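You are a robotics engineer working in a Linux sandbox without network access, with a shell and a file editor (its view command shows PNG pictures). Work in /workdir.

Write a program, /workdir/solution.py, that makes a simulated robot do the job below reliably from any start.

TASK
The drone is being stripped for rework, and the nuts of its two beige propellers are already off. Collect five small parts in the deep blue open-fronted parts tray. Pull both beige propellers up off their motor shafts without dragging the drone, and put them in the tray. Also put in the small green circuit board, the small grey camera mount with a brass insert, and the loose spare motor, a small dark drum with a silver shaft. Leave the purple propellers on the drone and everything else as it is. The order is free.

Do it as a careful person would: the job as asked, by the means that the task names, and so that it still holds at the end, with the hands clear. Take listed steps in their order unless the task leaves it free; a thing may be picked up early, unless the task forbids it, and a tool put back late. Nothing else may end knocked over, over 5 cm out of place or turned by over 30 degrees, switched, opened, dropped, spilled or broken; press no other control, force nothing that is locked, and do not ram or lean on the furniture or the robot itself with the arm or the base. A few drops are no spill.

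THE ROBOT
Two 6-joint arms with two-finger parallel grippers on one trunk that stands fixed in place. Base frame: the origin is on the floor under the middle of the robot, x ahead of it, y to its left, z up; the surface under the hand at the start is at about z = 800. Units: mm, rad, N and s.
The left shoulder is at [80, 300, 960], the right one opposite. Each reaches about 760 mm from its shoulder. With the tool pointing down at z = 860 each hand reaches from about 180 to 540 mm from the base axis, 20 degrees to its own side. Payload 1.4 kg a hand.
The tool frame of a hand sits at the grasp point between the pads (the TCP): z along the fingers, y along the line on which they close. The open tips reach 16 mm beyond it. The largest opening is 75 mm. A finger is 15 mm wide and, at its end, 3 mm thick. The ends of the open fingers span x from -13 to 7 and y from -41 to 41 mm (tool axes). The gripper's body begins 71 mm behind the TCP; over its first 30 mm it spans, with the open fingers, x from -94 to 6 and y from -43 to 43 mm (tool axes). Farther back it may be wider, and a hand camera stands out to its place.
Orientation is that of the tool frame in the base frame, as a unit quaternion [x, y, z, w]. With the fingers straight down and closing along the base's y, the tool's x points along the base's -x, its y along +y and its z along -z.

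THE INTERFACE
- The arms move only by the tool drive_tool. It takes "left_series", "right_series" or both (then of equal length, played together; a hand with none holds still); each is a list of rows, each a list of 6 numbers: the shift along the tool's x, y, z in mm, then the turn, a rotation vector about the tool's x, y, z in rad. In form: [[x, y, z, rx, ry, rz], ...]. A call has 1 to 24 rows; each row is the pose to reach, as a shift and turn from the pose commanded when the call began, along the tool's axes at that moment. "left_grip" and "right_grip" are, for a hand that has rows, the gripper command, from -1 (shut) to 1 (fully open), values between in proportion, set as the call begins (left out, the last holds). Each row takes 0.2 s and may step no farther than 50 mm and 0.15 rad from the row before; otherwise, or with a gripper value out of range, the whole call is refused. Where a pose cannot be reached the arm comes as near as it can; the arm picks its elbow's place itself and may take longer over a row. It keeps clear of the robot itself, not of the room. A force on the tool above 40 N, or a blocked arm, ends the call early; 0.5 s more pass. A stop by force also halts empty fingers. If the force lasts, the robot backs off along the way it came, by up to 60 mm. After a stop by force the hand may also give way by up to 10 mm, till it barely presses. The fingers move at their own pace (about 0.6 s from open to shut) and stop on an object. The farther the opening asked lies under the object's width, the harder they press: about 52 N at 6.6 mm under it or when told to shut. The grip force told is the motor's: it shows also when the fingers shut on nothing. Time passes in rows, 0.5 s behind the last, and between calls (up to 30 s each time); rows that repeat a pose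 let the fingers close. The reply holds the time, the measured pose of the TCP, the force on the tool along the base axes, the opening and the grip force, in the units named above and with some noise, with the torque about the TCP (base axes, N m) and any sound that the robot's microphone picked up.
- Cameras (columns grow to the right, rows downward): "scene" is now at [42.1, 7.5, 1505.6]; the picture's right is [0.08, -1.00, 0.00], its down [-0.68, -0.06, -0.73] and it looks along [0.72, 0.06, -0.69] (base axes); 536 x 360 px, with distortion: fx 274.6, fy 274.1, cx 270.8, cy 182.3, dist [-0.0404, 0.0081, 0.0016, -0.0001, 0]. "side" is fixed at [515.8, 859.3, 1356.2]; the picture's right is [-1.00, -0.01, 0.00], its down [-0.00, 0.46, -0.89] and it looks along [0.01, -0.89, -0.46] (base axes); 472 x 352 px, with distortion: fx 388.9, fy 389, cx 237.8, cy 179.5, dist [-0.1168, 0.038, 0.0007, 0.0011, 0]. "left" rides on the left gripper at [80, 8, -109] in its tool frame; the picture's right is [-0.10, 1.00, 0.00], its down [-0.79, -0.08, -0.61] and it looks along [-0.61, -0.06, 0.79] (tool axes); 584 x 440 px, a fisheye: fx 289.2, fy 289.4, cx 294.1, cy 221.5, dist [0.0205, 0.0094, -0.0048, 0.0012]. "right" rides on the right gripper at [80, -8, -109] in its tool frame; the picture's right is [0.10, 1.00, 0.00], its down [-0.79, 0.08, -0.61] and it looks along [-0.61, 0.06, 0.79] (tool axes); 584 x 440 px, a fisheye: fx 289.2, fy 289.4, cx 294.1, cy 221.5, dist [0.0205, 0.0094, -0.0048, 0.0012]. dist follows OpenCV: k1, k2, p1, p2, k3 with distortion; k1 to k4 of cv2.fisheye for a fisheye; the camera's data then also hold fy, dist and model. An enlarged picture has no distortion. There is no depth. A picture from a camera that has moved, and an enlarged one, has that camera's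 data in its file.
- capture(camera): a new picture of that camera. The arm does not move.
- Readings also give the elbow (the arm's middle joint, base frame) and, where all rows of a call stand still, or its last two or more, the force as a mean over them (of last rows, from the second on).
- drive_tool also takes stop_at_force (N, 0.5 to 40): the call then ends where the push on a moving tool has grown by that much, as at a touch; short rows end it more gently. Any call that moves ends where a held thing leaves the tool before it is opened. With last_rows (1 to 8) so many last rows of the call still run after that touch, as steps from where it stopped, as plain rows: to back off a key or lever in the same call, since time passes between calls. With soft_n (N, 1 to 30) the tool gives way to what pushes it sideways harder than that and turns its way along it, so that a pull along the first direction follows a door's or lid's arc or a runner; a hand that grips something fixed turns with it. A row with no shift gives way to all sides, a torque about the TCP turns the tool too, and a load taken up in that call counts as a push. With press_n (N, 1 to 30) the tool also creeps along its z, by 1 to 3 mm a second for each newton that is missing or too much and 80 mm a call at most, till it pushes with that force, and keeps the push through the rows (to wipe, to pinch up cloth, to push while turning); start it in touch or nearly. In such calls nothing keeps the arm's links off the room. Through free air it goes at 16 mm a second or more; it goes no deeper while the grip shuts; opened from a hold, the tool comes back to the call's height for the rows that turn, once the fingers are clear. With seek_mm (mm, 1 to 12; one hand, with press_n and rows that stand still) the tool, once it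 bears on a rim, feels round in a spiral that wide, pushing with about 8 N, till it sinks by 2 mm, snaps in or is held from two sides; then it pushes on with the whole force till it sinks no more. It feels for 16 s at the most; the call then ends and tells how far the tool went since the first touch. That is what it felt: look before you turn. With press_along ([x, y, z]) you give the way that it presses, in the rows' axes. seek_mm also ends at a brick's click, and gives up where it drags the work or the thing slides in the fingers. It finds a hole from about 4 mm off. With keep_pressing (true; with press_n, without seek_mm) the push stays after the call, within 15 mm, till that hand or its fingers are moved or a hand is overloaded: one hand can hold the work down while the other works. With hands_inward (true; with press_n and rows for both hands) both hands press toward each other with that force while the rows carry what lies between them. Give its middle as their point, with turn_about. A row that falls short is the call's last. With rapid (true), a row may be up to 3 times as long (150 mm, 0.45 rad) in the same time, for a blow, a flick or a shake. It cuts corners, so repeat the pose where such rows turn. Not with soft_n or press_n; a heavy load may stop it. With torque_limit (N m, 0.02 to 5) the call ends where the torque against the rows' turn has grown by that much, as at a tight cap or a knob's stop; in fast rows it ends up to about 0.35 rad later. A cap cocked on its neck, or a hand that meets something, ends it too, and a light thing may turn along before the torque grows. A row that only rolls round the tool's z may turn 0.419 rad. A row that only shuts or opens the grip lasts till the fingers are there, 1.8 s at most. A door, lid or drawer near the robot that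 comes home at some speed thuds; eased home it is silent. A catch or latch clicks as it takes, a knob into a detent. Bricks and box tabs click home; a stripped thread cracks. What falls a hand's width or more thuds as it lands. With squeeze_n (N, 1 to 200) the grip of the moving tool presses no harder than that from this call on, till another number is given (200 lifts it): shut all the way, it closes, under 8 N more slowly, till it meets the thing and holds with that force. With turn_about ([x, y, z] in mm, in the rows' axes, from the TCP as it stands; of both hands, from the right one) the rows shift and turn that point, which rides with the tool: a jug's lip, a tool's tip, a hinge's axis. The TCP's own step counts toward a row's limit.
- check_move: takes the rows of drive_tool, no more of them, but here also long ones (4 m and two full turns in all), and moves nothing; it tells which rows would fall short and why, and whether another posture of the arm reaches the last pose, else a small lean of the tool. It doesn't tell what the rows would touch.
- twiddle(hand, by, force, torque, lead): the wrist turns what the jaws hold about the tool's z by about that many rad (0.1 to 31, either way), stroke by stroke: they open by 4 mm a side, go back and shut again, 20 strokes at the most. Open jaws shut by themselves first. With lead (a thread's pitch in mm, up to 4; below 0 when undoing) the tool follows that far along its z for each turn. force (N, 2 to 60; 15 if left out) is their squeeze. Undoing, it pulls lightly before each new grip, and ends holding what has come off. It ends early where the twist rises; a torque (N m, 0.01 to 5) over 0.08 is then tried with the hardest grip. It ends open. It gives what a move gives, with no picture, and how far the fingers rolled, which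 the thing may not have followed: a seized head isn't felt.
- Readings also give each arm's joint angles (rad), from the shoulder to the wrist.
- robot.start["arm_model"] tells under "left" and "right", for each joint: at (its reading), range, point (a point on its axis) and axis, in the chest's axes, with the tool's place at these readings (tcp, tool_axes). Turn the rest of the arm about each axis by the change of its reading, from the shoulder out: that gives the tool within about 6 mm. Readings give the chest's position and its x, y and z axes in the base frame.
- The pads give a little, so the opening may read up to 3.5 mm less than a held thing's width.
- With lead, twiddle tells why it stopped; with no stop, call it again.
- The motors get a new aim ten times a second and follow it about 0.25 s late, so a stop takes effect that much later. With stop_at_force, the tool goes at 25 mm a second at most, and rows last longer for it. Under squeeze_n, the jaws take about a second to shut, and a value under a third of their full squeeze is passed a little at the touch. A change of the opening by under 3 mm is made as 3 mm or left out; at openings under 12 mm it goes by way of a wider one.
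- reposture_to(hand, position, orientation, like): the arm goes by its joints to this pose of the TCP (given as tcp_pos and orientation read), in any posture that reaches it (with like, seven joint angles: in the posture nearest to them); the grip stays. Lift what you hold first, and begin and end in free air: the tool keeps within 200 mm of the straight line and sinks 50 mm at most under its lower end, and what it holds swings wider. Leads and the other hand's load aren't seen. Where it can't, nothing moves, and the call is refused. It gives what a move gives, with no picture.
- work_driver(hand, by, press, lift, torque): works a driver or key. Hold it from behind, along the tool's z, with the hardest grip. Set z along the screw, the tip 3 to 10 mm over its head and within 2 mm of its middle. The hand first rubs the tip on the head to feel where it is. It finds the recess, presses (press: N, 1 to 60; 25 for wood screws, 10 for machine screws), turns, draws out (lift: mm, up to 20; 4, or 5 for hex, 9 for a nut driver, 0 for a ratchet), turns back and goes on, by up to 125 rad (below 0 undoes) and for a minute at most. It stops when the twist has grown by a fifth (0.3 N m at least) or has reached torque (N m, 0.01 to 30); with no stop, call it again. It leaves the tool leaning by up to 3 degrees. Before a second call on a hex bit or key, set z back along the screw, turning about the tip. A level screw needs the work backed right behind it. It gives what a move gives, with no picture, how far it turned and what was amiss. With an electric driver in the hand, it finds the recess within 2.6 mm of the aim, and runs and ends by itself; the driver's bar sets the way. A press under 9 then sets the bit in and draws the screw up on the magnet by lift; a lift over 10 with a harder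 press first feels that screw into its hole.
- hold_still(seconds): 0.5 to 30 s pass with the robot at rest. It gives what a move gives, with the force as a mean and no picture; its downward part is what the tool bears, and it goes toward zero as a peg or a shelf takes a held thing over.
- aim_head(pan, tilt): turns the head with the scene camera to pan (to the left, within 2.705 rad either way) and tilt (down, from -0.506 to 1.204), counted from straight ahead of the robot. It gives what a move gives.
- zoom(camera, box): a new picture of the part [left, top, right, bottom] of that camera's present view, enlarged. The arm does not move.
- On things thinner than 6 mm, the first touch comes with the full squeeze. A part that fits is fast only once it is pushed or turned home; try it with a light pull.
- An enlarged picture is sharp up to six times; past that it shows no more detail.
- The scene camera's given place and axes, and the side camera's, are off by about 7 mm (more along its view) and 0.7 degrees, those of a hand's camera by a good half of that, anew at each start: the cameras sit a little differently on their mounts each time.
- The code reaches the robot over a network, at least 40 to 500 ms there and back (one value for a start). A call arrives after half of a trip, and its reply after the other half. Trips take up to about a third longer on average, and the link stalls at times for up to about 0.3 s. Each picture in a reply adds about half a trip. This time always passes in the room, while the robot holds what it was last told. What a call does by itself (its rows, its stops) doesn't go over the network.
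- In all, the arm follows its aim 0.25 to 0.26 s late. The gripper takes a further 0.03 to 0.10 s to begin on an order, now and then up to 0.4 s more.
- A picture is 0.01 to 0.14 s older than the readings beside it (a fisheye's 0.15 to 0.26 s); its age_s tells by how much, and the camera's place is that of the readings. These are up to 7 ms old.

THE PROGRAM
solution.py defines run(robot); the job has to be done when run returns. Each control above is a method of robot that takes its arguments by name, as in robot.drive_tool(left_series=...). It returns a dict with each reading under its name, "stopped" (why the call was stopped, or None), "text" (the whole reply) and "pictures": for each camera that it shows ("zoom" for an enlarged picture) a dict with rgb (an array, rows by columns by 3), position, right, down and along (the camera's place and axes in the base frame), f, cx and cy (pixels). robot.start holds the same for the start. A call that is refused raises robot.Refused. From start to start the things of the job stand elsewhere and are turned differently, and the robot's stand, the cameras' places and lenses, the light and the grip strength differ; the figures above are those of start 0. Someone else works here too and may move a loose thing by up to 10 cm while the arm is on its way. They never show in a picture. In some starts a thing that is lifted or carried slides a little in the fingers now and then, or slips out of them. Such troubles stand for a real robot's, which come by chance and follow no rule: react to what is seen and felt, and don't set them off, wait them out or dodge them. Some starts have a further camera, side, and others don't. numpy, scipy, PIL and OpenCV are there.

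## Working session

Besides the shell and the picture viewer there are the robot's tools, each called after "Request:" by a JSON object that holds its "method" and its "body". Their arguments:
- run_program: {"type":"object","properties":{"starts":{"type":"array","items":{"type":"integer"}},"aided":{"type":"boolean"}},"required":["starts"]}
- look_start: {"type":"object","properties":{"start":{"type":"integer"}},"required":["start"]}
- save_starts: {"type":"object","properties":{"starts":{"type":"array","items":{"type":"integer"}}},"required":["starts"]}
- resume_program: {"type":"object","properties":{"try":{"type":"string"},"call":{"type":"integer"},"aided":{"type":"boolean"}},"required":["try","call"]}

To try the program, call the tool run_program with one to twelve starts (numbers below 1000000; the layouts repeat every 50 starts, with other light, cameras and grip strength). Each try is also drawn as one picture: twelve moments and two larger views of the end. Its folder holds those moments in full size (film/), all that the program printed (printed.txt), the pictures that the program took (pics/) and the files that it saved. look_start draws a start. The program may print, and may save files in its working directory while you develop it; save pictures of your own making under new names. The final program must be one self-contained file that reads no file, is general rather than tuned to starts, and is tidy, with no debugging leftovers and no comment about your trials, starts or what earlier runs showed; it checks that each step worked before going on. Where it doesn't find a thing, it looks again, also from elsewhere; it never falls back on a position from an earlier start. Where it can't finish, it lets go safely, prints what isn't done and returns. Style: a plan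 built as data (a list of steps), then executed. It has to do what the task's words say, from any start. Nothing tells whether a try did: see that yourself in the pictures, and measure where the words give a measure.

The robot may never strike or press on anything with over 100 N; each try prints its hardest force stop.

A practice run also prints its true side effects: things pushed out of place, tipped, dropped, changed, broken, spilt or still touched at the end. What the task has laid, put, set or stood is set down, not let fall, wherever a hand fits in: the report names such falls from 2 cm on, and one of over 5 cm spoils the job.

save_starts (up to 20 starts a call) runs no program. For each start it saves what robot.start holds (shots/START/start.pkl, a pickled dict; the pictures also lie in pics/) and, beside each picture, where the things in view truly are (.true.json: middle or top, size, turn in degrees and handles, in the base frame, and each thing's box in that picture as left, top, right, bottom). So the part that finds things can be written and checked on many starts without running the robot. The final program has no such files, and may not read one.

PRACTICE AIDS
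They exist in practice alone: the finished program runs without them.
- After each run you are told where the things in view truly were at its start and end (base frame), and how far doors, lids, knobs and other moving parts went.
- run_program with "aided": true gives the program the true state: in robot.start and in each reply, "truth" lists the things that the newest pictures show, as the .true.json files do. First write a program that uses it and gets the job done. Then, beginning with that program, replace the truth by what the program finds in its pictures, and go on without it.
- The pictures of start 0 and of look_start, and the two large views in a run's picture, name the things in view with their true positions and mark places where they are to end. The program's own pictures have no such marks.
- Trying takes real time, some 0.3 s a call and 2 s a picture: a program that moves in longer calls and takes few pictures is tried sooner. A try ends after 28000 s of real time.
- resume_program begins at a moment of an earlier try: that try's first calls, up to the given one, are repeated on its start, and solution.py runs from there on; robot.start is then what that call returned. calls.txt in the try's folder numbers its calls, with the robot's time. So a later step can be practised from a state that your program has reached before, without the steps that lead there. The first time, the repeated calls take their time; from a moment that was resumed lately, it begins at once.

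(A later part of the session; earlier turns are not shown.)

```bash
cd /workdir && cat src/40_room.py
```

```text
# ---------------------------------------------------------------- keeping clear of things

def spaced(low, high, gap=14.0):
    return np.linspace(low, high, int(np.ceil((high - low) / gap)) + 1)


@functools.lru_cache(maxsize=None)
def hand_shape(opening, sign):
    """Balls (x, y, z, radius) in the tool's frame: the fingers' ends, and the rest of the hand."""
    sections = ((16, -5, 2), (8, -13, 3.5), (0, -20, 5), (-12, -31, 7.5),
                (-28, -45, 14), (-42, -62, 20), (-55, -97, 28), (-71, -97, 32))
    fingers = np.array([(x, side * (opening / 2 + out), z, 0.0) for z, back, thick in sections for side in (-1, 1)
                        for x in spaced(back, 7) for out in (0, thick)])
    body = [(x, y, z, 0) for z in (-75, -95) for x in spaced(-97, 7) for y in spaced(-45, 45) if abs(y) == 45 or x in (-97, 7)]
    body += [(-85, y, -102, 12) for y in (-10, 10)] + [(-44, 0, z, 30) for z in (-115, -145)]
    body += [(x, 0.1 * sign * x, -122, 9) for x in range(-6, 80, 12)] + [(85, 8 * sign, -117, 19)]
    ends = fingers[:, 2] > -20
    return fingers[ends], np.vstack([fingers[~ends], body])


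def as_balls(points):
    return np.c_[points, np.zeros(len(points))]


def carried(pose, balls):
    return np.c_[pose.carry(balls[:, :3]), balls[:, 3]]


def arm_shape(arm, read):
    """Balls round the forearm and the wrist, in the base frame."""
    q = arm.joints(read)
    _, points, axes = arm.links(q)
    crook = points[2] + turn(q[0] * UP) @ turn([0, q[1] + q[2], 0]) @ [-60, 0, 0]
    centres = np.vstack([np.linspace(crook, points[3], 8), points[4], points[4] - 60 * axes[4]])
    return np.c_[centres, np.full(len(centres), 37.0)]


def whole_arm(arm, read, opening):
    """Balls that the other arm keeps clear of."""
    hand = np.vstack(hand_shape(round(opening), arm.sign))
    return np.vstack([carried(arm.as_true(read), hand), arm_shape(arm, read)])[::-2] + [0, 0, 0, 8]


def box(frame, x_range, y_range, top):
    """An upright box, given along a thing's axes."""
    middle = frame.pose.carry([np.mean(x_range), np.mean(y_range), 0])
    return [middle[0], middle[1], frame.yaw, np.ptp(x_range) / 2, np.ptp(y_range) / 2, top]


def tray_boxes(tray):
    x, y, rim = TRAY_LENGTH / 2, TRAY_WIDTH / 2, BENCH + TRAY_HEIGHT
    sides = [box(tray, along, np.multiply(across, side), rim) for side in (-1, 1)
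             for along, across in (((-x, x), (y - 3, y + 2)), ((x - 5, x), (y - 11, y)))]
    return sides + [box(tray, (-x, 20 - x), (-y, y), rim), box(tray, (x - 10, x), (-y, y), BENCH + TRAY_FRONT + 3)]


def drone_boxes(drone):
    """The drone, its mat and the cluttered back of the bench; the origin is midway between the front motors."""
    motors = [box(drone, (-14, 14), (y - 14, y + 14), BENCH + 54) for y in (-MOTOR_SPACING / 2, MOTOR_SPACING / 2)]
    return motors + [box(drone, x, y, BENCH + top) for x, y, top in (
        ((-90, 400), (-900, 900), 12), ((-28, 200), (-115, 115), 26), ((-15, 200), (-20, 20), 60),
        ((10, 200), (-25, 25), 102), ((70, 210), (-160, 160), 58), ((-10, 400), (240, 900), 85),
        ((-90, 400), (440, 900), 50), ((-90, 400), (-900, -320), 85))]


class Room:
    """Upright boxes, and the balls of the other arm, that an arm keeps clear of."""

    def __init__(self, boxes=(), balls=None):
        self.boxes = np.array([[0, 0, 0, 185, 420, BENCH + 100]] + list(boxes), float)
        self.balls = balls

    def gaps(self, balls):
        x, y, yaw, half_x, half_y, top = self.boxes.T[:, :, None]
        dx, dy = balls[:, 0] - x, balls[:, 1] - y
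        out = np.array([abs(dx * np.cos(yaw) + dy * np.sin(yaw)) - half_x,
                        abs(dy * np.cos(yaw) - dx * np.sin(yaw)) - half_y, balls[:, 2] - top])
        gaps = (np.linalg.norm(np.maximum(out, 0), axis=0) + np.minimum(out.max(0), 0)).min(0)
        if self.balls is not None:
            gaps = np.minimum(gaps, (cdist(balls[:, :3], self.balls[:, :3]) - self.balls[:, 3]).min(1))
        return gaps - balls[:, 3]

    def in_sight(self, eye, points):
        lines = points + (eye - points) * np.linspace(0.1, 1, 50)[:, None, None]
        return self.gaps(as_balls(lines.reshape(-1, 3))).min() > 2

    def clearance(self, arm, read, opening, load=None):
        """Room round the whole arm. Only the fingers' ends and the load may touch the bench."""
        pose = arm.as_true(read)
        ends, rest = hand_shape(round(opening), arm.sign)
        low = carried(pose, ends if load is None else np.vstack([ends, load]))
        high = np.vstack([carried(pose, rest), arm_shape(arm, read)])
        return min(self.gaps(np.vstack([low, high])).min(), (high[:, 2] - high[:, 3]).min() - BENCH)


def reachable(arm, pose, most=rad(30)):
    """The read pose for this pose, leaned outward as little as brings it within reach; or None."""
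    axis = np.cross(unit((pose.p - arm.root) * [1, 1, 0]), UP)
    read = arm.as_read(pose)
    for lean in np.arange(0, most + 1e-6, rad(1.5)):
        leaned = read.nudged(np.r_[0, 0, 0, axis * lean])
        if arm.slack(leaned) > 0:
            return leaned
    return None


def free_way(arm, goal, room, opening, load=None):
    """Read poses from here to the goal, arched over whatever is in the way; or None."""
    start, end = np.clip(arm.joints(arm.commanded), JOINT_LOW, JOINT_HIGH), arm.joints(goal)
    ends = hand_shape(round(opening), arm.sign)[0]
    low = ends if load is None else np.vstack([ends, load])

    def clearance(read):
        return min(room.clearance(arm, read, opening, load), arm.as_true(read).carry(low[:, :3])[:, 2].min() - BENCH)

    t = np.linspace(0, 1, 41)
    wanted = np.minimum(30, np.minimum(clearance(arm.commanded) - 4 + 80 * t, clearance(goal) - 4 + 80 * (1 - t)))
    best, least = None, 15.0
    for arch, wait in itertools.product((0, 0.1, 0.2, 0.32, 0.45, 0.6), (0, 0.2)):
        progress = np.clip((t - wait) / (1 - 2 * wait), 0, 1)
        path = start + (end - start) * progress[:, None]
        path[:, 1] -= arch * np.minimum(1, 5 * np.minimum(t, 1 - t))
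        reads = [arm.links(q)[0] for q in path]
        lack = (wanted - list(map(clearance, reads)))[1:].max()
        if lack < least:
            best, least = reads, lack
        if lack <= 0:
            break
    return best and thinned(arm.commanded, best)
```

```bash
cd /workdir && cat src/50_grasp.py
```

```text
# ---------------------------------------------------------------- choosing grips and places

@dataclass
class Part:
    """A kind of part: its finder and least score, its shape as points, and its grips as (point, heading, width)."""
    find: object
    least: float
    period: float
    shape: np.ndarray
    grips: list
    grip_height: float
    spares: tuple = (30, 18)
    squeeze: float = 30.0
    width_tolerance: float = 7.0
    aim_tolerance: float = 5.0
    leans: range = range(-14, 43, 7)


def slab(length, width, low, high):
    return np.array([(x, y, z) for x in spaced(-length / 2, length / 2, 8) for y in spaced(-width / 2, width / 2, 8)
                     for z in (low, high)])


def drum(radius, low, high):
    return np.vstack([r * RING[::3] + z * UP for r in (radius / 2, radius) for z in (low, high)])


QUARTERS, CENTRE = np.arange(4) * np.pi / 2, np.zeros(3)
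BLADES = np.vstack([(slab(56, 12, 1.5, 5.5) + [37, 0, 0]) @ turn(a * UP).T for a in THIRDS])
PARTS = {
    "board": Part(find_boards, 0.0, np.pi / 2, slab(36, 36, 0, 3), [(CENTRE, a, 36.0) for a in QUARTERS], 3.0),
    "mount": Part(find_mounts, 0.7, np.pi, np.vstack([slab(44, 32, 0, 4), drum(6, 4, 20)]),
                  [(CENTRE, a, width) for a, width in zip(QUARTERS, (32.0, 44.0) * 2)], 4.0),
    "motor": Part(find_motors, 0.9, 1e-9, np.vstack([drum(DRUM_RADIUS, 0, DRUM_HEIGHT), drum(2.5, DRUM_HEIGHT, 33)]),
                  [(CENTRE, a, 28.0) for a in rad(np.arange(0, 360, 15))], DRUM_HEIGHT),
    "propeller": Part(find_propellers, 0.0, 2 * np.pi / 3, np.vstack([drum(6.5, 0, HUB_HEIGHT), BLADES]),
                      [(6 * heading(a), a, 13.0) for a in THIRDS], 5.0,
                      spares=(40, 32), squeeze=20.0, width_tolerance=2.6, aim_tolerance=2.5),
}
PAD = np.array([(x, 0.0, z) for z in np.arange(16.0, -8, -1) for x in np.arange(z - 21, 7.1)])
HOVER, BLADE_OPENING, BLADE_APPROACH = 90.0, 20.0, 23.0


@dataclass
class Grip:
    """The hand's pose on a thing, the thing's width there, and the opening to come and go with."""
    pose: Pose
    width: float
    opening: float
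    score: float


def load_of(thing, pose):
    """A thing's shape in the frame of a hand that takes it at this pose."""
    return as_balls(pose.local(thing.pose.carry(PARTS[thing.kind].shape)))


def outline_box(thing):
    shape = PARTS[thing.kind].shape
    low, high = shape.min(0), shape.max(0)
    return box(thing, (low[0], high[0]), (low[1], high[1]), thing.p[2] + high[2])


def column(arm, pose, heights):
    """Read poses straight above a pose, leaned where the reach asks for it; or None."""
    reads = [reachable(arm, pose.shifted(UP * height)) for height in heights]
    return None if any(read is None for read in reads) else reads


def top_grip(arm, thing, room):
    """The best grip from above with the fingertips on the bench; or None."""
    part, best = PARTS[thing.kind], None
    for (point, angle, width), lean in itertools.product(part.grips, rad(part.leans)):
        R = tool_axes(thing.yaw + angle, lean)
        pad = PAD @ R.T
        tip = pad[:, 2].min()
        middle = pad[pad[:, 2] < tip + part.grip_height].mean(0)
        pose = Pose(thing.pose.carry(point) - [middle[0], middle[1], tip], R)
        slack = arm.slack(arm.as_read(pose))
        reads = column(arm, pose, (0, 30, 60, HOVER)) if slack > 0.1 else None
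        if not reads:
            continue
        seen = room.in_sight((arm.as_true(reads[-1]) @ arm.camera).p, thing.p + 20 * RING[::6])
        for spare in part.spares:
            gap = min(room.clearance(arm, read, width + spare) for read in reads)
            score = min(gap, 16) + spare / 6 - 20 * abs(lean) + 20 * min(slack, 0.4) - width / 6 + 8 * seen
            if gap > 3 and (best is None or score > best.score):
                best = Grip(pose, width, width + spare, score)
    return best


def blade_grip(arm, propeller, room, drone):
    """The hand's pose to take a mounted propeller by the two faces of a blade, from its high edge; or None.

    Where room is short, the fingers may lie a little askew of the blade.
    """
    def cost(radius, askew, steeper, sweep):
        return 0.4 * (42 - radius) + 25 * abs(askew) + 40 * abs(steeper) + 6 * abs(sweep)

    best, best_score = None, -np.inf
    options = itertools.product((42, 35), rad([0, -10 * arm.sign]), rad([0, -6, 6]), rad(np.arange(-37.5, 46, 7.5)))
    for radius, askew, steeper, sweep in sorted(options, key=lambda option: cost(*option)):
        if best_score > 20 - cost(radius, askew, steeper, sweep):
            break
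        for angle, flip in itertools.product(propeller.yaw + THIRDS, (1, -1)):
            blade, pitch = heading(angle + askew), BLADE_PITCH + steeper
            chord = -heading(angle + askew + arm.sign * np.pi / 2) * np.cos(pitch) - UP * np.sin(pitch)
            y, z = flip * np.cross(chord, blade), np.cos(sweep) * chord - np.sin(sweep) * blade
            R = np.array([np.cross(y, z), y, z]).T
            pose = Pose(propeller.p + radius * heading(angle) + UP * (HUB_HEIGHT / 2 + 1.5) - R @ [-1, 0, 5], R)
            if arm.slack(pose) < -0.2:
                continue
            reads = [arm.as_read(pose.shifted(shift)) for shift in (0, -BLADE_APPROACH * z, 30 * UP, 40 * UP - BLADE_APPROACH * z)]
            slack = min(map(arm.slack, reads))
            if slack > 0.02 and min(drone.clearance(arm, read, BLADE_OPENING) for read in reads) > 0:
                gap = min(room.clearance(arm, read, BLADE_OPENING) for read in reads)
                score = min(gap, 16) + 20 * min(slack, 0.2) - cost(radius, askew, steeper, sweep)
                if gap > -8 and score > best_score:
                    best, best_score = pose, score
    return best


class Heap:
    """The heights of what lies in the tray, over the tray's own x and y."""

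    CELL = 2.0

    def __init__(self):
        self.heights = np.full((161, 161), TRAY_FLOOR, np.float32)

    def _cells(self, points):
        cells = np.clip(np.round(points[..., :2] / self.CELL).astype(int) + 80, 0, 160)
        return cells[..., 0], cells[..., 1]

    def under(self, points):
        return self.heights[self._cells(points)]

    def add(self, points):
        tops = np.zeros_like(self.heights)
        np.maximum.at(tops, self._cells(points), points[:, 2])
        self.heights = np.maximum(self.heights, cv2.dilate(tops, disc(3)))


def tray_place(arm, load, level, opening, tray, heap, room, outward):
    """Where in the tray to let a load go, as the hand's pose in the tray's frame; or None.

    level is the load's own up in the hand's frame; outward rates places away from the tray's front half.
    """
    spots = level_grid((-96, 97), (-48, 49), 0, 8.0).reshape(-1, 1, 3)
    walls = Room(tray_boxes(Thing("tray", UP * BENCH)))
    walls.boxes = walls.boxes[1:]
    ends, rest = hand_shape(round(opening), arm.sign)
    balls, options = np.vstack([load, ends, rest]), []
    for half, yaw, lean, side in itertools.product((0, np.pi), rad([-14, 0, 14]), rad([-24, -12, 0, 12, 24]), rad([-14, 0, 14])):
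        R = tool_axes(half + yaw, lean, side)
        points = balls[:, :3] @ R.T + spots
        low = points[:, :len(load) + len(ends)]
        lift = (heap.under(low) - low[..., 2]).max(1)
        points[..., 2] += lift[:, None]
        fall = points[:, :len(load), 2].mean(1) - TRAY_FLOOR - np.mean((load[:, :3] @ level) - (load[:, :3] @ level).min())
        flat = np.c_[points.reshape(-1, 3) + UP * BENCH, np.tile(balls[:, 3], len(spots))]
        gap = walls.gaps(flat).reshape(len(spots), -1).min(1)
        middle = points[:, :len(load)].mean(1)
        score = np.minimum(gap, 13) - 0.35 * fall - 4 * abs(side) - 25 * (1 - (R @ level)[2]) + outward(middle)
        options += [(score[i], gap[i], Pose(spots[i, 0] + UP * lift[i], R)) for i in np.flatnonzero(gap > 6)]
    for _, gap, place in sorted(options, key=lambda option: -option[0]):
        pose = tray.pose @ place
        reads = column(arm, pose, np.arange(0, TRAY_HEIGHT + 30, 12)) if arm.slack(arm.as_read(pose)) > 0.05 else None
        if reads and all(room.clearance(arm, read, opening, load) > min(gap, 13) - 3 for read in reads):
            return place
    return None


def press_pose(arm, seat, room, drone):
    """Shut fingertips on a bare motor's top, just before its shaft, coming as steeply as the reach allows; or None."""
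    best, best_score = None, -np.inf
    for pitch, swing, roll in itertools.product(rad(np.arange(45, 19, -5)), rad([0, -15, 15]), (np.pi / 2, -np.pi / 2)):
        toward = np.arctan2(*(seat - arm.root)[1::-1]) + swing
        R = tool_axes(toward, np.pi / 2 - pitch) @ turn(roll * UP)
        pose = Pose(seat - 8 * heading(toward) + 1.5 * UP - R @ [1, 0, 16], R)
        reads = [arm.as_read(pose.shifted(UP * height)) for height in (-15, 30, 0)]
        if min(map(arm.slack, reads)) > 0.03 and drone.clearance(arm, reads[1], 0) > 8:
            gap = min(room.clearance(arm, read, 0) for read in reads[1:])
            score = min(gap, 28) + 30 * pitch - 12 * abs(swing)
            if gap > 0 and score > best_score:
                best, best_score = pose, score
    return best


def bench_place(arm, held, spots, room):
    """The hand's pose to set a load down on one of the spots, the best first, about as level as it was; or None."""
    middle, ends = held.load[:, :3].mean(0), hand_shape(round(held.width), arm.sign)[0]
    level = Rotation.align_vectors([UP], [held.level])[0].as_matrix()
    steeper = np.cross(level[:, 2], -UP)
    steeper = steeper / max(np.linalg.norm(steeper), 0.1)
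    for spot in spots:
        best = None
        for yaw, tilt in itertools.product(rad(np.arange(0, 360, 15)), rad([0, 8, 13, 18])):
            R = turn(yaw * UP) @ turn(steeper * tilt) @ level
            lowest = (np.vstack([held.load, ends])[:, :3] @ R[2]).min()
            pose = Pose(np.r_[(spot - R @ middle)[:2], BENCH - lowest], R)
            reads = [arm.as_read(pose.shifted(shift)) for shift in (0, 60 * UP, -30 * R[:, 2])]
            slack = min(map(arm.slack, reads))
            if slack > 0.05:
                gap = min(room.clearance(arm, read, held.width + 14, held.load) for read in reads)
                score = min(gap, 16) - 30 * tilt + 10 * min(slack, 0.4)
                if gap > 9 and (best is None or score > best[0]):
                    best = score, pose
        if best:
            return best[1]
    return None
```

```bash
cd /workdir && cat src/60_job.py
```

```text
# ---------------------------------------------------------------- what is known, and getting about

PARKED = {"left": [0.7, -0.4, 1.55, 0.5, 0.5, 0.0], "right": [0.0, -0.4, 1.55, 0.5, -0.25, 0.0]}
HEAD_AIMS = ((0.12, 0.95), (0.0, 0.88), (0.25, 1.0))
WANTED = {"mount": 1, "motor": 1, "board": 1, "propeller": 2}
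EMPTY = 0.2


@dataclass
class Held:
    """A thing in a hand: its shape and its own up in the hand's frame, and its width between the fingers."""
    kind: str
    load: np.ndarray
    level: np.ndarray
    width: float
    by_blade: bool = False


class Job:
    def __init__(self, robot):
        self.robot = robot
        self.left, self.right = self.arms = Arm(robot, "left"), Arm(robot, "right")
        self.left.partner, self.right.partner = self.right, self.left
        self.first_views = [arm.own_view(robot.start["pictures"][arm.side]) for arm in self.arms]
        self.head = self.map = self.tray = self.drone = self.blue = None
        self.mappings, self.tray_doubts = 0, 0
        self.mounted, self.loosened, self.resisted = {}, set(), set()
        self.loose, self.unseen, self.held, self.slipped = [], [], {}, {}
        self.heap, self.placed = Heap(), collections.Counter()

    def room(self, arm, without=None, drone=True):
        boxes = [outline_box(thing) for thing in self.loose + list(self.mounted.values()) if thing is not without]
        boxes += (tray_boxes(self.tray) if self.tray else []) + (drone_boxes(self.drone) if self.drone and drone else [])
        return Room(boxes, whole_arm(arm.partner, arm.partner.read_pose(), arm.partner.opening()))

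    def stowed(self, kind):
        """How many parts of a kind were put in the tray and have not been seen outside it since."""
        outside = self.loose + list(self.mounted.values()) + list(self.held.values())
        return min(self.placed[kind], WANTED[kind] - sum(thing.kind == kind for thing in outside))

    def seat(self, side):
        """Where the propeller on that side rests on its motor."""
        return self.drone.pose.carry([0, getattr(self, side).sign * MOTOR_SPACING / 2, 0])

    def in_tray(self, point, margin=0.0):
        return (abs(self.tray.pose.local(point)[:2]) < np.array([TRAY_LENGTH, TRAY_WIDTH]) / 2 + margin).all()

    def check_held(self, arm):
        held = self.held.get(arm.side)
        if held and arm.opening() < EMPTY:
            del self.held[arm.side]
            self.slipped[held.kind] = arm.pose().p
            raise Trouble(f"the {held.kind} slipped from the fingers")

    # -- moving

    def travel(self, arm, goal, opening=None):
        """Through free air to a read pose, ending at rest."""
        held = self.held.get(arm.side)
        way = goal and free_way(arm, goal, self.room(arm), max(arm.opening(), opening or 0), held and held.load)
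        if not way:
            raise Trouble(f"no free way for the {arm.side} arm")
        arm.drive(way + way[-1:] * 2, opening)
        self.check_held(arm)

    def rise(self, arm):
        """Straight up, to above the tray's rim."""
        pose = arm.pose()
        heights = np.arange(15, BENCH + TRAY_HEIGHT + 70 - pose.p[2], 15)
        reads = [read for read in (reachable(arm, pose.shifted(UP * height), rad(45)) for height in heights) if read]
        if reads:
            arm.drive(thinned(arm.commanded, reads))

    def fold(self, arm):
        goal = arm.links(PARKED[arm.side])[0]
        if np.linalg.norm(arm.commanded.p - goal.p) > 15:
            self.travel(arm, goal)

    def park(self, arm):
        """Fold an arm out of the way; where the other one bars it, that one goes first."""
        try:
            self.fold(arm)
        except Trouble:
            self.fold(arm.partner)
            self.fold(arm)

    # -- looking

    def look(self, arm):
        """A hand camera's picture, which also tells where the hand truly is."""
        held = self.held.get(arm.side)
        view = arm.look(held and held.load)
        fix = self.map.locate(view, 28 if arm.located else 45)
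        if fix:
            p0 = arm.pose()  # dev
            arm.correct(fix)
            dbg("fix", arm.side, p0.twist_to(arm.pose()) * [1, 1, 1, 57, 57, 57], len(fix.rays))  # dev
        else:  # dev
            dbg("nofix", arm.side)  # dev
        return view.placed(arm.pose() @ arm.camera)

    def parts_in(self, view, area, kind):
        """Parts of a kind that lie on the bench before the drone."""
        part = PARTS[kind]
        found = [thing for thing in part.find(view, area)
                 if thing.score > part.least and not self.in_tray(thing.p) and self.drone.pose.local(thing.p)[0] < -40]
        mounts = [thing for thing in self.loose if thing.kind == "mount" and kind == "motor"]
        return [thing for thing in found if all(np.linalg.norm(thing.p - mount.p) > 28 for mount in mounts)]

    def look_for(self, arm, thing):
        """The thing as a hand's camera sees it now. Missing it is trouble, unless the head has since seen it there again."""
        view = self.look(arm)
        seen = min(self.parts_in(view, around(thing.p, 160), thing.kind), key=lambda t: np.linalg.norm(t.p - thing.p), default=None)
        dbg("seen", thing.kind, seen and (seen.p - thing.p, round(np.degrees(wrap(seen.yaw - thing.yaw, PARTS[thing.kind].period))), round(float(seen.score), 2)))  # dev
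        if seen:
            return replace(seen, yaw=thing.yaw + wrap(seen.yaw - thing.yaw, PARTS[thing.kind].period))
        if any(np.linalg.norm(place - thing.p) < 12 for place in self.unseen):
            return thing
        if not self.room(arm, thing).in_sight(view.pose.p, thing.p + 20 * RING[::6]):
            return thing
        self.unseen.append(thing.p)
        raise Trouble(f"the {thing.kind} is not where it was")

    def survey(self):
        """With both arms out of the way, find the tray, the drone's propellers and the loose parts."""
        for arm in self.arms:
            self.park(arm)
        self.take_stock(self.head.survey())

    def take_stock(self, view):
        tray = find_tray(view)
        if not tray:
            raise Trouble("the tray is not to be seen")
        self.tray, self.blue = tray, cv2.dilate(tray_colour(self.head.wide.rgb), disc(3)) > 0
        if self.loosened:
            self.mounted = {side: thing for side in ("left", "right")
                            for thing in find_propellers(view, around(self.seat(side), 70), MOUNTED_LEVEL)
                            if np.linalg.norm(thing.p - self.seat(side)) < 14}
        else:
            self.mounted = dict(zip(("left", "right"), front_propellers(view)))
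            self.drone = drone_at(self.mounted["left"].p, self.mounted["right"].p)
        self.loose = []
        for kind in WANTED:
            self.loose += self.parts_in(view, WORK_AREA, kind)
        dbg("survey", self.tray.p, np.degrees(self.tray.yaw).round(), round(self.tray.score, 2), *[(t.kind, t.p, round(np.degrees(t.yaw)), round(float(t.score), 2)) for t in self.loose + list(self.mounted.values())])  # dev

    def tray_moved(self):
        """Whether the head camera sees the tray's blue beside where the last survey had it."""
        view = self.head.capture()
        near = cv2.dilate(tray_outline(view, self.tray), disc(30)) > 0
        beside = (tray_colour(view.rgb) > 0) & near & ~self.blue
        dbg("blue beside", cv2.morphologyEx(beside.astype(np.uint8), cv2.MORPH_OPEN, disc(1)).sum())  # dev
        return cv2.morphologyEx(beside.astype(np.uint8), cv2.MORPH_OPEN, disc(1)).sum() > 70


def front_propellers(view):
    """The left and the right one of two beige propellers that stand a motor spacing apart."""
    found = find_propellers(view, ((480, 880), (-420, 320)), MOUNTED_LEVEL)
    pairs = [(a, b) for a, b in itertools.permutations(found, 2) if abs(a.p[1] - b.p[1] - MOTOR_SPACING) < 20
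             and abs(np.linalg.norm(a.p - b.p) - MOTOR_SPACING) < 14]
    if not pairs:
        raise Trouble("the drone's beige propellers are not to be seen")
    return min(pairs, key=lambda pair: pair[0].p[0] + pair[1].p[0])


def drone_at(left, right):
    x, y, _ = left - right
    return Thing("drone", (left + right) / 2, np.arctan2(y, x) - np.pi / 2)


def get_bearings(job):
    """Raise the arms, seat the cameras, map the bench and find the things."""
    for arm in job.arms:
        job.rise(arm)
        job.park(arm)
        arm.calibrate_camera()
        dbg("camera", arm.camera.p)  # dev
    job.head = Head(job.robot, *HEAD_AIMS[job.mappings % len(HEAD_AIMS)])
    job.mappings += 1
    view = job.head.survey()
    rough = BenchMap(view)
    fixes = [fix for fix in (rough.locate(first, 40) for first in job.first_views) if fix]
    hubs = np.array([propeller.p + UP * HUB_HEIGHT / 2 for propeller in front_propellers(view)])
    job.head.mend(true_seat(view.pose, fixes, hubs, MOTOR_SPACING))
    view = view.placed(view.pose.nudged(job.head.twist))
    dbg("seat", len(fixes), job.head.twist * [1, 1, 1, 57, 57, 57])  # dev
    job.take_stock(view)
    job.map = BenchMap(view)


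def recover(job):
    """Get both hands clear, keeping what they hold, and take a fresh look."""
    for arm in job.arms:
        with contextlib.suppress(Trouble):
            job.check_held(arm)
        job.rise(arm)
    if job.map:
        job.survey()


def search(job, kind):
    """Look along the bench with the hands' cameras, which see behind what hides a part from the head."""
    for y in (150, 330, 510, -50, -250):
        arm = job.left if y > 0 else job.right
        job.park(arm.partner)
        spot = np.array([job.drone.p[0] - 280, y, BENCH + TRAY_HEIGHT + 50])
        with contextlib.suppress(Trouble):
            job.travel(arm, reachable(arm, Pose(spot, tool_axes(np.arctan2(*(spot - arm.root)[1::-1])))), FULL_OPENING)
            found = job.parts_in(job.look(arm), around(spot + [80, 0, 0], 240), kind)
            if found:
                job.loose += found
                return
```

```bash
cd /workdir && cat src/70_skills.py src/80_plan.py
```

```text
# ---------------------------------------------------------------- handling parts

def stays(thing, seen):
    """Take in a new sighting; tells whether it is close to the one before."""
    close = np.linalg.norm(seen.p - thing.p) < 10 and abs(seen.yaw - thing.yaw) < rad(10)
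    thing.p, thing.yaw = seen.p, seen.yaw
    return close


def approach(job, arm, thing):
    """Bring the open hand close over a loose thing, following it if it is moved; gives the grip."""
    for _ in range(4):
        grip = top_grip(arm, thing, job.room(arm, thing))
        if not grip:
            raise Trouble(f"the {arm.side} hand has no way to the {thing.kind}")
        hold = thing.pose.inverse() @ grip.pose
        dbg("grip", thing.kind, arm.side, "lean", round(np.degrees(np.arccos(-grip.pose.R[2, 2]))), grip.width, grip.opening, round(grip.score))  # dev
        job.travel(arm, reachable(arm, grip.pose.shifted(HOVER * UP)), grip.opening)
        if stays(thing, job.look_for(arm, thing)):
            pose = thing.pose @ hold
            arm.glide(column(arm, pose, [65, 42]))
            if stays(thing, job.look_for(arm, thing)):
                return replace(grip, pose=thing.pose @ hold)
            arm.glide(column(arm, pose, [HOVER]))
    raise Trouble(f"the {thing.kind} does not stay put")


def pick(job, arm, thing):
    """Take a loose thing off the bench from above."""
    part, grip = PARTS[thing.kind], approach(job, arm, thing)
    pose = grip.pose
    for _ in range(3):
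        arm.glide(column(arm, pose, [26, 14]), 8.0)
        arm.lean_on(pose, 7)
        miss = pose.local(arm.pose().p)
        dbg("down", miss, T(arm, thing.kind))  # dev
        if np.hypot(miss[0], miss[1] / 2) < part.aim_tolerance:
            break
    else:
        raise Trouble(f"the fingers do not come down round the {thing.kind}")
    width = arm.grip(0, part.squeeze, 8)
    dbg("shut", width, pose.local(arm.pose().p), T(arm, thing.kind))  # dev
    if abs(width - grip.width) > part.width_tolerance:
        arm.grip(grip.opening)
        raise Trouble(f"the fingers missed the {thing.kind}")
    job.loose = [other for other in job.loose if other is not thing]
    job.held[arm.side] = Held(thing.kind, load_of(thing, pose), pose.R.T @ UP, width)
    job.slipped.pop(thing.kind, None)
    arm.glide(column(arm, pose, [25, 55, HOVER]))
    dbg("up", arm.opening(), T(arm, thing.kind))  # dev
    job.check_held(arm)


def put_in_tray(job, arm):
    held = job.held[arm.side]
    opening, above = held.width + 14, TRAY_HEIGHT + 30
    tall = held.kind in ("motor", "mount")
    place = tray_place(arm, held.load, held.level, opening, job.tray, job.heap, job.room(arm),
                       lambda middle: tall * 0.06 * np.hypot(middle[:, 0] - 40, 1.5 * middle[:, 1]))
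    if not place:
        raise Trouble("no room for the hand in the tray")
    job.travel(arm, reachable(arm, (job.tray.pose @ place).shifted(above * UP)))
    tray = follow_tray(job.look(arm), job.tray)
    dbg("tray", tray and (tray.p - job.tray.p, np.degrees(tray.yaw - job.tray.yaw).round(1), round(tray.score, 3)), place.p)  # dev
    if (job.tray_moved() or not tray) and job.tray_doubts < 2:
        job.tray_doubts += 1
        raise Trouble("the tray does not seem to be where it was")
    job.tray_doubts = 0
    pose = (tray or job.tray).pose @ place
    for heights in ([above], [120, 85, 50], [25, 10]):
        arm.glide(column(arm, pose, heights))
    arm.lean_on(pose, 3)
    dbg("placed", pose.twist_to(arm.pose()) * [1, 1, 1, 57, 57, 57], arm.opening(), T(arm, held.kind))  # dev
    job.check_held(arm)
    arm.grip(opening)
    del job.held[arm.side]
    job.heap.add(place.carry(held.load[:, :3]))
    job.placed[held.kind] += 1
    arm.glide(column(arm, pose, [25, 50, 85, 120, above]))
    dbg("out", T(arm, held.kind))  # dev


def clear_spots(job, arm):
    """Bare places on the bench where the left hand can take a part from above, the best first."""
    spots = level_grid(*WORK_AREA, BENCH, 20.0).reshape(-1, 3)
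    reach = np.linalg.norm((spots - job.left.root)[:, :2], axis=1)
    ahead = job.drone.pose.local(spots)[:, 0]
    fit = (ahead > -300) & (ahead < -165) & (reach > 280) & (reach < 600) & (np.linalg.norm((spots - arm.root)[:, :2], axis=1) < 680)
    spots, reach = spots[fit], reach[fit]
    things = Room([outline_box(thing) for thing in job.loose] + [box(job.tray, (-118, 118), (-75, 75), BENCH + TRAY_HEIGHT)])
    gaps = things.gaps(as_balls(spots))
    score = np.minimum(gaps, 140) - np.maximum(reach - 480, 0) - 0.2 * abs(ahead[fit] + 230)
    return [spots[i] for i in np.argsort(-score) if gaps[i] > 80][:40]


def set_down(job, arm):
    """Lay what a hand holds on a clear part of the bench."""
    held = job.held[arm.side]
    job.park(arm.partner)
    pose = bench_place(arm, held, clear_spots(job, arm), job.room(arm))
    if not pose:
        raise Trouble(f"no room on the bench for the {held.kind}")
    dbg("set down at", pose.p, "pitch", np.degrees(np.arcsin(-pose.R[2, 2])).round(), "tilt", np.degrees(np.arccos(min(1, (pose.R @ held.level)[2]))).round())  # dev
    job.travel(arm, arm.as_read(pose.shifted(60 * UP)))
    job.look(arm)
    arm.glide(column(arm, pose, [35]))
    arm.glide(column(arm, pose, [18, 8]))
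    arm.lean_on(pose, 0)
    dbg("laid", pose.twist_to(arm.pose()) * [1, 1, 1, 57, 57, 57], arm.opening(), T(arm, held.kind))  # dev
    arm.grip(held.width + 12)
    del job.held[arm.side]
    back = pose.shifted(-32 * pose.R[:, 2])
    arm.glide([arm.as_read(back)], 6.0, touching=True)
    dbg("back", T(arm, held.kind))  # dev
    arm.glide(column(arm, back, [50]))


def on_bench(job, kind):
    return max((thing for thing in job.loose if thing.kind == kind), key=lambda thing: thing.score, default=None)


def collect(job, kind):
    """Get one more part of this kind into the tray, which only the left hand reaches."""
    left = job.left
    for side, held in list(job.held.items()):
        if side == "right" or held.by_blade or held.kind != kind:
            set_down(job, getattr(job, side))
            job.survey()
    if "left" not in job.held:
        if kind == "propeller" and job.stowed(kind) + len(job.mounted) >= WANTED[kind]:
            raise Trouble("no propeller is off the drone")
        if not on_bench(job, kind):
            search(job, kind)
        thing = on_bench(job, kind)
        if not thing and kind in job.slipped and job.in_tray(job.slipped.pop(kind), 40):
            job.placed[kind] += 1
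            return
        if not thing:
            raise Trouble(f"the {kind} is not to be seen")
        arm = left if top_grip(left, thing, job.room(left, thing)) else job.right
        job.park(arm.partner)
        pick(job, arm, thing)
    if "left" in job.held:
        put_in_tray(job, left)


# ---------------------------------------------------------------- pulling a propeller

def drone_poses(job):
    """For each hand, its pose on its propeller's blade or on its bare motor. The left one has less room, so it chooses first."""
    poses, drone = {}, Room(drone_boxes(job.drone))
    for arm in job.arms:
        propeller = job.mounted.get(arm.side)
        room = job.room(arm, propeller, drone=False)
        if poses:
            room.balls = np.vstack([whole_arm(job.left, read, BLADE_OPENING) for read in column(job.left, poses[job.left], [0, 60]) or []]
                                   + [room.balls])
        poses[arm] = (blade_grip(arm, propeller, room, drone) if propeller else
                      press_pose(arm, np.r_[job.seat(arm.side)[:2], BELL_LEVEL], room, drone))
        if not poses[arm]:
            raise Trouble(f"the {arm.side} hand has no way to the drone")
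    return poses


@contextlib.contextmanager
def blade_taken(job, arm, pose):
    """Grip the mounted propeller on this arm's side by a blade; afterwards let go, unless it has come off."""
    propeller = job.mounted[arm.side]  # dev
    dbg("blade", arm.side, pose.p - propeller.p, "pitch", np.degrees(np.arcsin(-pose.R[2, 2])).round(), "x", pose.R[:, 0], "gap", round(job.room(arm, propeller, False).clearance(arm, arm.as_read(pose), 20)))  # dev
    back = pose.shifted(-BLADE_APPROACH * pose.R[:, 2])
    job.travel(arm, reachable(arm, back.shifted(80 * UP)), BLADE_OPENING)
    job.look(arm)
    arm.glide(column(arm, back, [45, 20]))
    job.look(arm)
    arm.settle(back)
    pops = arm.pops
    try:
        arm.glide([arm.as_read(pose)], 4.0, touching=True)
        dbg("at", pose.twist_to(arm.pose()) * [1, 1, 1, 57, 57, 57], T(arm, "propeller"), T(arm, "drone"))  # dev
        width = arm.grip(0, 60, 7) if np.linalg.norm(arm.pose().p - pose.p) < 7 else 0
        dbg("shut", width, pose.twist_to(arm.pose()) * [1, 1, 1, 57, 57, 57], T(arm, "propeller"), T(arm, "drone"))  # dev
        if not EMPTY < width < 5:
            raise Trouble(f"the {arm.side} fingers missed the blade")
        yield lambda: arm.pops > pops or arm.side in job.loosened
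    finally:
        if arm.pops > pops:
            job.loosened.add(arm.side)
        if arm.side not in job.held:
            arm.glide([arm.read_pose().shifted(min(0, pose.p[2] - arm.pose().p[2]) * UP)], 4.0, touching=True)
            dbg("eased", pose.twist_to(arm.pose()) * [1, 1, 1, 57, 57, 57], T(arm, "propeller"), T(arm, "drone"))  # dev
            arm.grip(BLADE_OPENING)
            clear = back.shifted(-6 * pose.R[:, 2])
            arm.glide([arm.as_read(back), arm.as_read(clear.shifted(6 * UP))], 5.0, touching=True)
            arm.glide(column(arm, clear, [35, 80]))
            dbg("released", T(arm, "propeller"), T(arm, "drone"))  # dev


@contextlib.contextmanager
def blade_held(job, arm, pose):
    """Hold the drone down by a blade of the propeller on this arm's side."""
    with blade_taken(job, arm, pose):
        arm.push_by(-16 * UP)
        yield


@contextlib.contextmanager
def motor_pressed(job, arm, pose):
    """Hold the drone down with shut fingertips on the bare motor on this arm's side."""
    job.travel(arm, reachable(arm, pose.shifted(80 * UP)), 0)
    job.look(arm)
    arm.glide(column(arm, pose, [55, 35]))
    job.look(arm)
    arm.glide(column(arm, pose, [22]))
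    try:
        arm.lean_on(pose, 3)
        height = arm.pose().p[2] - pose.p[2]
        arm.lean_on(pose, 13 - height)
        dbg("pressed", round(height, 1), pose.twist_to(arm.pose()) * [1, 1, 1, 57, 57, 57], pose.R[:, 0], pose.R[:, 2])  # dev
        if arm.pose().p[2] - pose.p[2] < -10:
            raise Trouble(f"the {arm.side} fingers missed the bare motor")
        yield
    finally:
        arm.glide([arm.read_pose().shifted(8 * UP)], 4.0, touching=True)
        arm.glide(column(arm, pose, [35, 80]))
        dbg("released", T(arm, "drone"))  # dev


def work_off(job, arm, is_loose):
    """Lift the gripped propeller clear of its shaft, rocking it while it is tight."""
    start = arm.pose()
    rock = rad(1.0) * unit(np.cross(start.R[:, 2], -UP))
    for count in range(24):
        rise = arm.pose().p[2] - start.p[2]
        if arm.opening() < EMPTY:
            raise Trouble("the blade slipped from the fingers")
        if rise > 28:
            return
        if not is_loose() and (count > 14 or rise > 12 and arm.side not in job.resisted):
            break
        step = 0.3 * arm.pose().twist_to(start)
        step[2] = 4.0
        if not is_loose():
            step[3:] = rock * (count < 10)
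        arm.drive(arm.commanded.line_to(reachable(arm, arm.as_true(arm.commanded.nudged(step))) or arm.commanded, 2.5))
        dbg("lift", start.twist_to(arm.pose()) * [1, 1, 1, 57, 57, 57], arm.opening(), T(arm, "propeller"), T(arm, "drone"))  # dev
    job.resisted.add(arm.side)
    raise Trouble(f"the {arm.side} propeller does not come off")


def pull(job, side):
    """Pull a propeller up off its shaft while the other hand holds the drone down."""
    arm, other = getattr(job, side), getattr(job, side).partner
    for busy in list(job.held):
        set_down(job, getattr(job, busy))
    job.survey()
    if side not in job.mounted:
        raise Trouble(f"the {side} propeller is not to be seen")
    poses = drone_poses(job)
    pose = poses[arm]
    with (blade_held if other.side in job.mounted else motor_pressed)(job, other, poses[other]):
        dbg("holding", other.reply[other.side + "_force"], T(other, "drone"))  # dev
        with blade_taken(job, arm, pose) as is_loose:
            work_off(job, arm, is_loose)
            job.loosened.add(side)
            job.held[side] = Held("propeller", load_of(job.mounted.pop(side), pose), pose.R.T @ UP, arm.opening(), True)
            arm.glide(column(arm, pose, [60]))
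    job.check_held(arm)


# ---------------------------------------------------------------- the plan

PATIENCE = 1500.0


@dataclass
class Step:
    name: str
    act: object
    done: object
    vital: bool = False


def make_plan(job):
    def stow(name, kind, count=1):
        return Step(f"put {name} in the tray", lambda: collect(job, kind), lambda: job.stowed(kind) >= count)

    def take_off(side):
        return Step(f"pull the {side} beige propeller off", lambda: pull(job, side),
                    lambda: side in job.loosened and side not in job.mounted)

    return [
        Step("find the tray and the drone", lambda: get_bearings(job), lambda: job.map is not None, vital=True),
        stow("the spare motor", "motor"),
        stow("the camera mount", "mount"),
        stow("the circuit board", "board"),
        take_off("right"),
        stow("the first propeller", "propeller", 1),
        take_off("left"),
        stow("the second propeller", "propeller", 2),
    ]


def carry_out(job, step, tries=5):
    """Act till the step is done; after any trouble get clear and look again."""
    for _ in range(tries):
        if step.done() or job.left.reply["clock"] > PATIENCE:
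            break
        dbg("STEP", step.name, job.left.reply["clock"])  # dev
        checkpoint(job)  # dev
        try:
            step.act()
        except Trouble as trouble:
            print(f"{step.name}: {trouble}")
            dbg("TROUBLE", trouble)  # dev
            with contextlib.suppress(Trouble):
                recover(job)
    return step.done()


def finish(job):
    """Lay down whatever is still held, and get both hands clear."""
    for arm in job.arms:
        with contextlib.suppress(Trouble):
            if arm.side in job.held:
                set_down(job, arm)
        with contextlib.suppress(Trouble):
            job.rise(arm)
            job.park(arm)


def run(robot):
    job = Job(robot)
    job = resumed(job)  # dev
    plan = make_plan(job)
    for _ in range(3):
        for step in plan:
            if not carry_out(job, step) and step.vital:
                break
        with contextlib.suppress(Trouble):
            recover(job)
        if all(step.done() for step in plan):
            break
    finish(job)
    undone = [step.name for step in plan if not step.done()]
    print("Not done: " + "; ".join(undone) if undone else "All five parts are in the tray.")
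```

```bash
cd /workdir && cat dev/build.sh dev/log.py dev/edit.py dev/show.sh; ls dev runs | head -100; cat dev/lib.py | head -120
```

```text
#!/bin/bash
# build.sh [checkpoint [extra.py]]
cd /workdir; cat src/[1-8]*.py $2 dev/log.py > solution.py
[ -n "$1" ] && echo "RESUME='/workdir/$1'" >> solution.py
python3 -c "import ast;ast.parse(open('solution.py').read())"


# ---- development only
import pickle,time,traceback
np.set_printoptions(precision=1,suppress=True,linewidth=190)
_f=open("out.txt","w")
def dbg(*a): print('[%d]'%(len(_LOG)+_BASE[0]),*a,file=_f,flush=True)
_LOG=[];LIMIT=[900,45];_T0=time.time()
class Logged:
    def __init__(s,r): s._r=r;s.start=r.start;s.Refused=r.Refused
    def __getattr__(s,name):
        def f(**kw):
            if len(_LOG)>LIMIT[0] or time.time()-_T0>LIMIT[1]*60: raise SystemExit('dev limit')
            o=getattr(s._r,name)(**kw);_LOG.append((name,kw,o))
            if o.get('stopped'): dbg('STOPPED',o['stopped'])
            for l in o.get('text','').split('\n'):
                if not any(l.startswith(x) for x in('clock','left_','right_','chest','head pan','taken','left joints allow','right joints allow')) and 'times; it has' not in l: dbg('TEXT',l)
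            return o
        return f
_run=run
def run(robot):
    try: _run(Logged(robot))
    except SystemExit: dbg('DEV LIMIT')
    except Exception: dbg(traceback.format_exc());raise
    finally: pickle.dump((robot.start,_LOG),open('log.pkl','wb'))
_N={'board':'circuit board','mount':'printed camera mount','motor':'spare motor','propeller':'propeller','drone':'racing drone'}
def T(arm,kind):
    ts=[t for t in arm.reply.get('truth',[]) if t['name']==_N[kind]]
    if not ts: return ''
    t=min(ts,key=lambda t:np.linalg.norm(np.array(t['centre'])-arm.pose().p))
    return 'T%s'%str([*map(int,t['centre']),int(t['yaw']),int(t['tilt'])])
_OWN={'Job','Arm','Head','BenchMap','View','Pose','Thing','Held','Heap','Grip'}
def checkpoint(job,name=None):
    class P(pickle.Pickler):
        def persistent_id(s,o):
            if o is getattr(job,'first_views',0): return 'None_'
            if o is job.robot: return 'robot'
            if isinstance(o,type) and o.__name__ in _OWN: return o.__name__
    if job.map:
        with open(name or 'ck_%d.pkl'%(len(_LOG)+_BASE[0]),'wb') as f: P(f,2).dump(job)
_BASE=[0]
RESUME=None
def resumed(job): return restore(job.robot,RESUME) if RESUME else job
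def restore(robot,path):
    class U(pickle.Unpickler):
        def persistent_load(s,n): return robot if n=='robot' else None if n=='None_' else globals()[n]
    _BASE[0]=int(path[:-4].split('_')[-1])
    return U(open(path,'rb')).load()
def edit(p, pairs):
    p='/workdir/'+p
    s=open(p).read()
    for a,b in pairs:
        if isinstance(a,tuple):
            i=s.index(a[0]);j=s.index(a[1],i) if a[1] else len(s);s=s[:i]+b+s[j:]
        else:
            assert s.count(a)==1,(p,a,s.count(a));s=s.replace(a,b)
    open(p,'w').write(s)
#!/bin/bash
cd /workdir; R=${1:-$(ls -d runs/* | tail -1)}; sed 's/\.0\b//g;s/np.float[0-9]*//g;s/array//g;s/  */ /g;s/\[ /[/g;s/\. / /g;s/\.\]/]/g' $R/out.txt | cut -c1-${W:-190}
dev:
build.sh
cam.py
edit.py
ex1.py
ex2.py
ex3.py
ex4.py
ex5.py
ex6.py
ex7.py
ex8.py
ex9.py
explore_head.py
fric.py
g_edge.py
g_face.py
g_hub.py
grid.py
kin.py
layouts.py
lib.py
log.py
mkck.py
mont.py
r1.py
r2.py
r3.py
reg.py
replay.py
show.sh
summ.py
t1.py
t10.py
t11.py
t12.py
t13.py
t14.py
t15.py
t16.py
t17.py
t18.py
t19.py
t2.py
t20.py
t21.py
t22.py
t23.py
t24.py
t25.py
t26.py
t27.py
t28.py
t29.py
t3.py
t4.py
t5.py
t6.py
t7.py
t8.py
t9.py
views.py

runs:
003_start0
004_start0
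005_start15
005_start20
005_start3
006_start0
007_start0
008_start0
009_start0
010_start0
010_start12
011_start0
011_start12
012_start1
012_start13
012_start16
012_start19
012_start21
012_start25
012_start26
012_start7
013_start0
013_start2
014_start2
015_start2
016_start2
016_start26
017_start2
018_start2
019_start2
020_start2
021_start2
022_start2
023_start2
024_start1
024_start11
import glob,pickle,sys,json,time
_src=''.join(open(f).read() for f in sorted(glob.glob('/workdir/src/[1-8]*.py')))
exec(compile(_src,'allsrc','exec'))
open('/tmp/allsrc.py','w').write(_src)
np.set_printoptions(precision=1,suppress=True,linewidth=190)
def load(run): return pickle.load(open(run+'/log.pkl','rb'))
def save(name,rgb): cv2.imwrite('/workdir/view/'+name,np.clip(rgb,0,255).astype(np.uint8)[...,::-1])
def truths(i):
    th={}
    for f in glob.glob(f'/workdir/shots/{i}/pics/000_*.true.json'):
        for t in json.load(open(f))['things']: th[(t['name'],tuple(t['centre']))]=t
    return [th[k] for k in sorted(th)]
class FakeRobot:
    def __init__(s,i): s.start=pickle.load(open(f'/workdir/shots/{i}/start.pkl','rb'))
def survey_of(run):
    d=pickle.load(open(run+'/survey.pkl','rb'));v=View.__new__(View);v.__dict__=d;v.pose=Pose(*d['pose']);return v
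def montage(ims,cols,name='g.png',scale=1):
    H=max(i.shape[0] for i in ims);W=max(i.shape[1] for i in ims);t=[]
    for i in ims:
        c=np.zeros((H,W,3),np.uint8);c[:i.shape[0],:i.shape[1]]=np.clip(i,0,255) if i.ndim==3 else np.clip(i,0,255)[...,None];t.append(cv2.resize(c,None,fx=scale,fy=scale,interpolation=cv2.INTER_AREA if scale<1 else cv2.INTER_CUBIC))
    while len(t)%cols:t.append(np.zeros_like(t[0]))
    save(name,np.vstack([np.hstack(t[r:r+cols]) for r in range(0,len(t),cols)]))
def scatter(x,y,title='',c=None,W=330,H=260,yr=None,xr=None):
    im=np.full((H,W,3),255,np.uint8);x=np.asarray(x,float);y=np.asarray(y,float)
    xr=xr or (x.min(),x.max());yr=yr or tuple(np.percentile(y,[.5,99.5]))
    X=lambda v:int(25+(v-xr[0])/(xr[1]-xr[0]+1e-12)*(W-35));Y=lambda v:int(H-15-(v-yr[0])/(yr[1]-yr[0]+1e-12)*(H-40))
    cv2.line(im,(X(0),0),(X(0),H),(200,200,200));cv2.line(im,(0,Y(0)),(W,Y(0)),(200,200,200))
    c=np.zeros(len(x)) if c is None else (np.asarray(c)-np.min(c))/(np.ptp(c)+1e-12)
    for a,b,k in zip(x,y,c): cv2.circle(im,(X(a),Y(b)),2,(int(255*k),0,int(255*(1-k))),-1)
    cv2.putText(im,f'{title} y {yr[0]:.3g}..{yr[1]:.3g} x {xr[0]:.2g}..{xr[1]:.2g}',(2,12),0,.38,(0,0,0));return im
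```

```bash
cd /workdir && cat dev/ex9.py; cat dev/layouts.py; cat dev/summ.py; ls runs | tail -40 | tr '\n' ' '
```

```text
VAR=[('slide',[0,7],20,6),('slide',[14],7,6),('slide',[28,35],7,6),('direct',[28,35],7,2),('direct',[0],7,3),('slide',[0],7,6),('slide',[14],50,6),('direct',[35,42],20,0)]
def trials(job):
    part=PARTS['propeller']
    for mode,leans,squeeze,radius in VAR:
        part.grips=[(radius*heading(a),a,13.0) for a in THIRDS];part.spares=(50,40) if mode=='direct' else (22,);part.leans=leans
        thing=on_bench(job,'propeller')
        if not thing: dbg('NO PROP');return
        arm=job.left if top_grip(job.left,thing,job.room(job.left,thing)) else job.right
        try:
            job.park(arm.partner)
            dbg('TRIAL',mode,leans,squeeze,arm.side)
            grip=approach(job,arm,thing);pose=grip.pose
            out=-unit(pose.R[:,0]*[1,1,0])
            land=pose.shifted(8*out) if mode=='slide' else pose
            arm.glide(column(arm,land,[26,14]),8.0);arm.lean_on(land,7)
            dbg('down',pose.local(arm.pose().p),T(arm,'propeller'))
            if mode=='slide':
                w=arm.grip(16)
                arm.glide([arm.as_read(pose.shifted(-9*out-4*UP))],3.0,touching=True)
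                dbg('slid',w,pose.local(arm.pose().p),T(arm,'propeller'))
            w=arm.grip(0,squeeze,8)
            dbg('shut',w,pose.local(arm.pose().p),T(arm,'propeller'))
            if w<10.4 or w>14:
                dbg('RESULT',mode,squeeze,arm.side,'lean',round(np.degrees(np.arccos(-pose.R[2,2]))),'w',w,'MISS',T(arm,'propeller'))
            else:
                arm.glide(column(arm,pose,[20]));arm.look();n=len(_LOG);w1=arm.opening()
                c=arm.commanded
                for k in range(2): arm.drive([c.nudged(np.r_[0,0,(0,20,40,20)[i%4],0,0,0.1*np.sin(i)]) for i in range(1,25)]+[c])
                arm.look()
                dbg('RESULT',mode,squeeze,arm.side,'lean',round(np.degrees(np.arccos(-pose.R[2,2]))),'w',w,w1,arm.opening(),'pics',n,len(_LOG),T(arm,'propeller'))
                arm.glide(column(arm,pose,[10]));arm.lean_on(pose,3)
            arm.grip(40)
            arm.glide(column(arm,pose,[30,HOVER]))
            stays(thing,job.look_for(arm,thing))
        except Trouble as t:
            dbg('TROUBLE',t)
            with contextlib.suppress(Trouble): recover(job)
def run(robot):
    job=Job(robot)
    side=('left','right')[int(robot.start['right_tcp_pos'][0]*10)%2];dbg('SIDE',side)
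    carry_out(job,Step("find", lambda: get_bearings(job), lambda: job.map is not None))
    carry_out(job,Step("pull", lambda: pull(job, side), lambda: side in job.loosened and side not in job.mounted),2)
    for s in list(job.held): set_down(job,getattr(job,s))
    job.survey();trials(job)
def layout(i):
    T=truths(i);g=lambda n:[t for t in T if t['name']==n]
    P=sorted([t for t in g('propeller') ],key=lambda t:t['centre'][0])
    b=[t for t in P if t['size'][:2]==[102.0,114.0]][0]['centre'];d=np.array([b[0]-696,b[1]+124,0])
    bn=g('parts bin')[0];th=lambda t,k:Thing(k,np.array(t['centre']),rad(t['yaw']))
    tray=Thing('tray',np.array([*bn['centre'][:2],800]),rad(bn['yaw']-90))
    parts={k:[th(t,k) for t in g(n) if t['centre'][2]!=806] for k,n in(('board','circuit board'),('mount','printed camera mount'),('motor','spare motor'))}
    return dict(d=d,A=Thing('propeller',np.array([703,70,842.])+d,rad(4)),B=Thing('propeller',np.array([698,-111,842.])+d,rad(33)),tray=tray,**{k:v[0] for k,v in parts.items() if v})
import json,pickle,glob,os
import numpy as np
for i in range(50):
    d=f'shots/{i}'
    if not os.path.exists(d+'/start.pkl'): continue
    s=pickle.load(open(d+'/start.pkl','rb'))
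    th={}
    for c in ['scene','side','left','right']:
        f=f'{d}/pics/000_{c}.true.json'
        if os.path.exists(f):
            for t in json.load(open(f))['things']:
                th[(t['name'],tuple(t['centre']))]=t
    print('==',i,list(s['pictures']),'L',s['left_tcp_pos'],'R',s['right_tcp_pos'],s['chest position'],s['head pan, tilt'],s['pictures']['scene']['position'],s['pictures']['scene']['rgb'].shape,s['pictures']['scene']['f'])
    for (n,c),t in sorted(th.items()):
        if n in('propeller','parts bin','spare motor','circuit board','printed camera mount','front left motor'):
            print('   ',n,c,t.get('size'),t.get('yaw'),t.get('tilt'),t.get('handles',''))
015_start2 016_start2 016_start26 017_start2 018_start2 019_start2 020_start2 021_start2 022_start2 023_start2 024_start1 024_start11 024_start12 024_start16 024_start3 024_start4 024_start5 024_start6 025_start1 025_start12 025_start13 025_start16 025_start19 025_start21 025_start3 025_start5 025_start6 025_start7 026_start0 026_start1 026_start11 026_start13 026_start19 026_start2 026_start21 026_start3 026_start4 026_start5 026_start6 026_start7 
```

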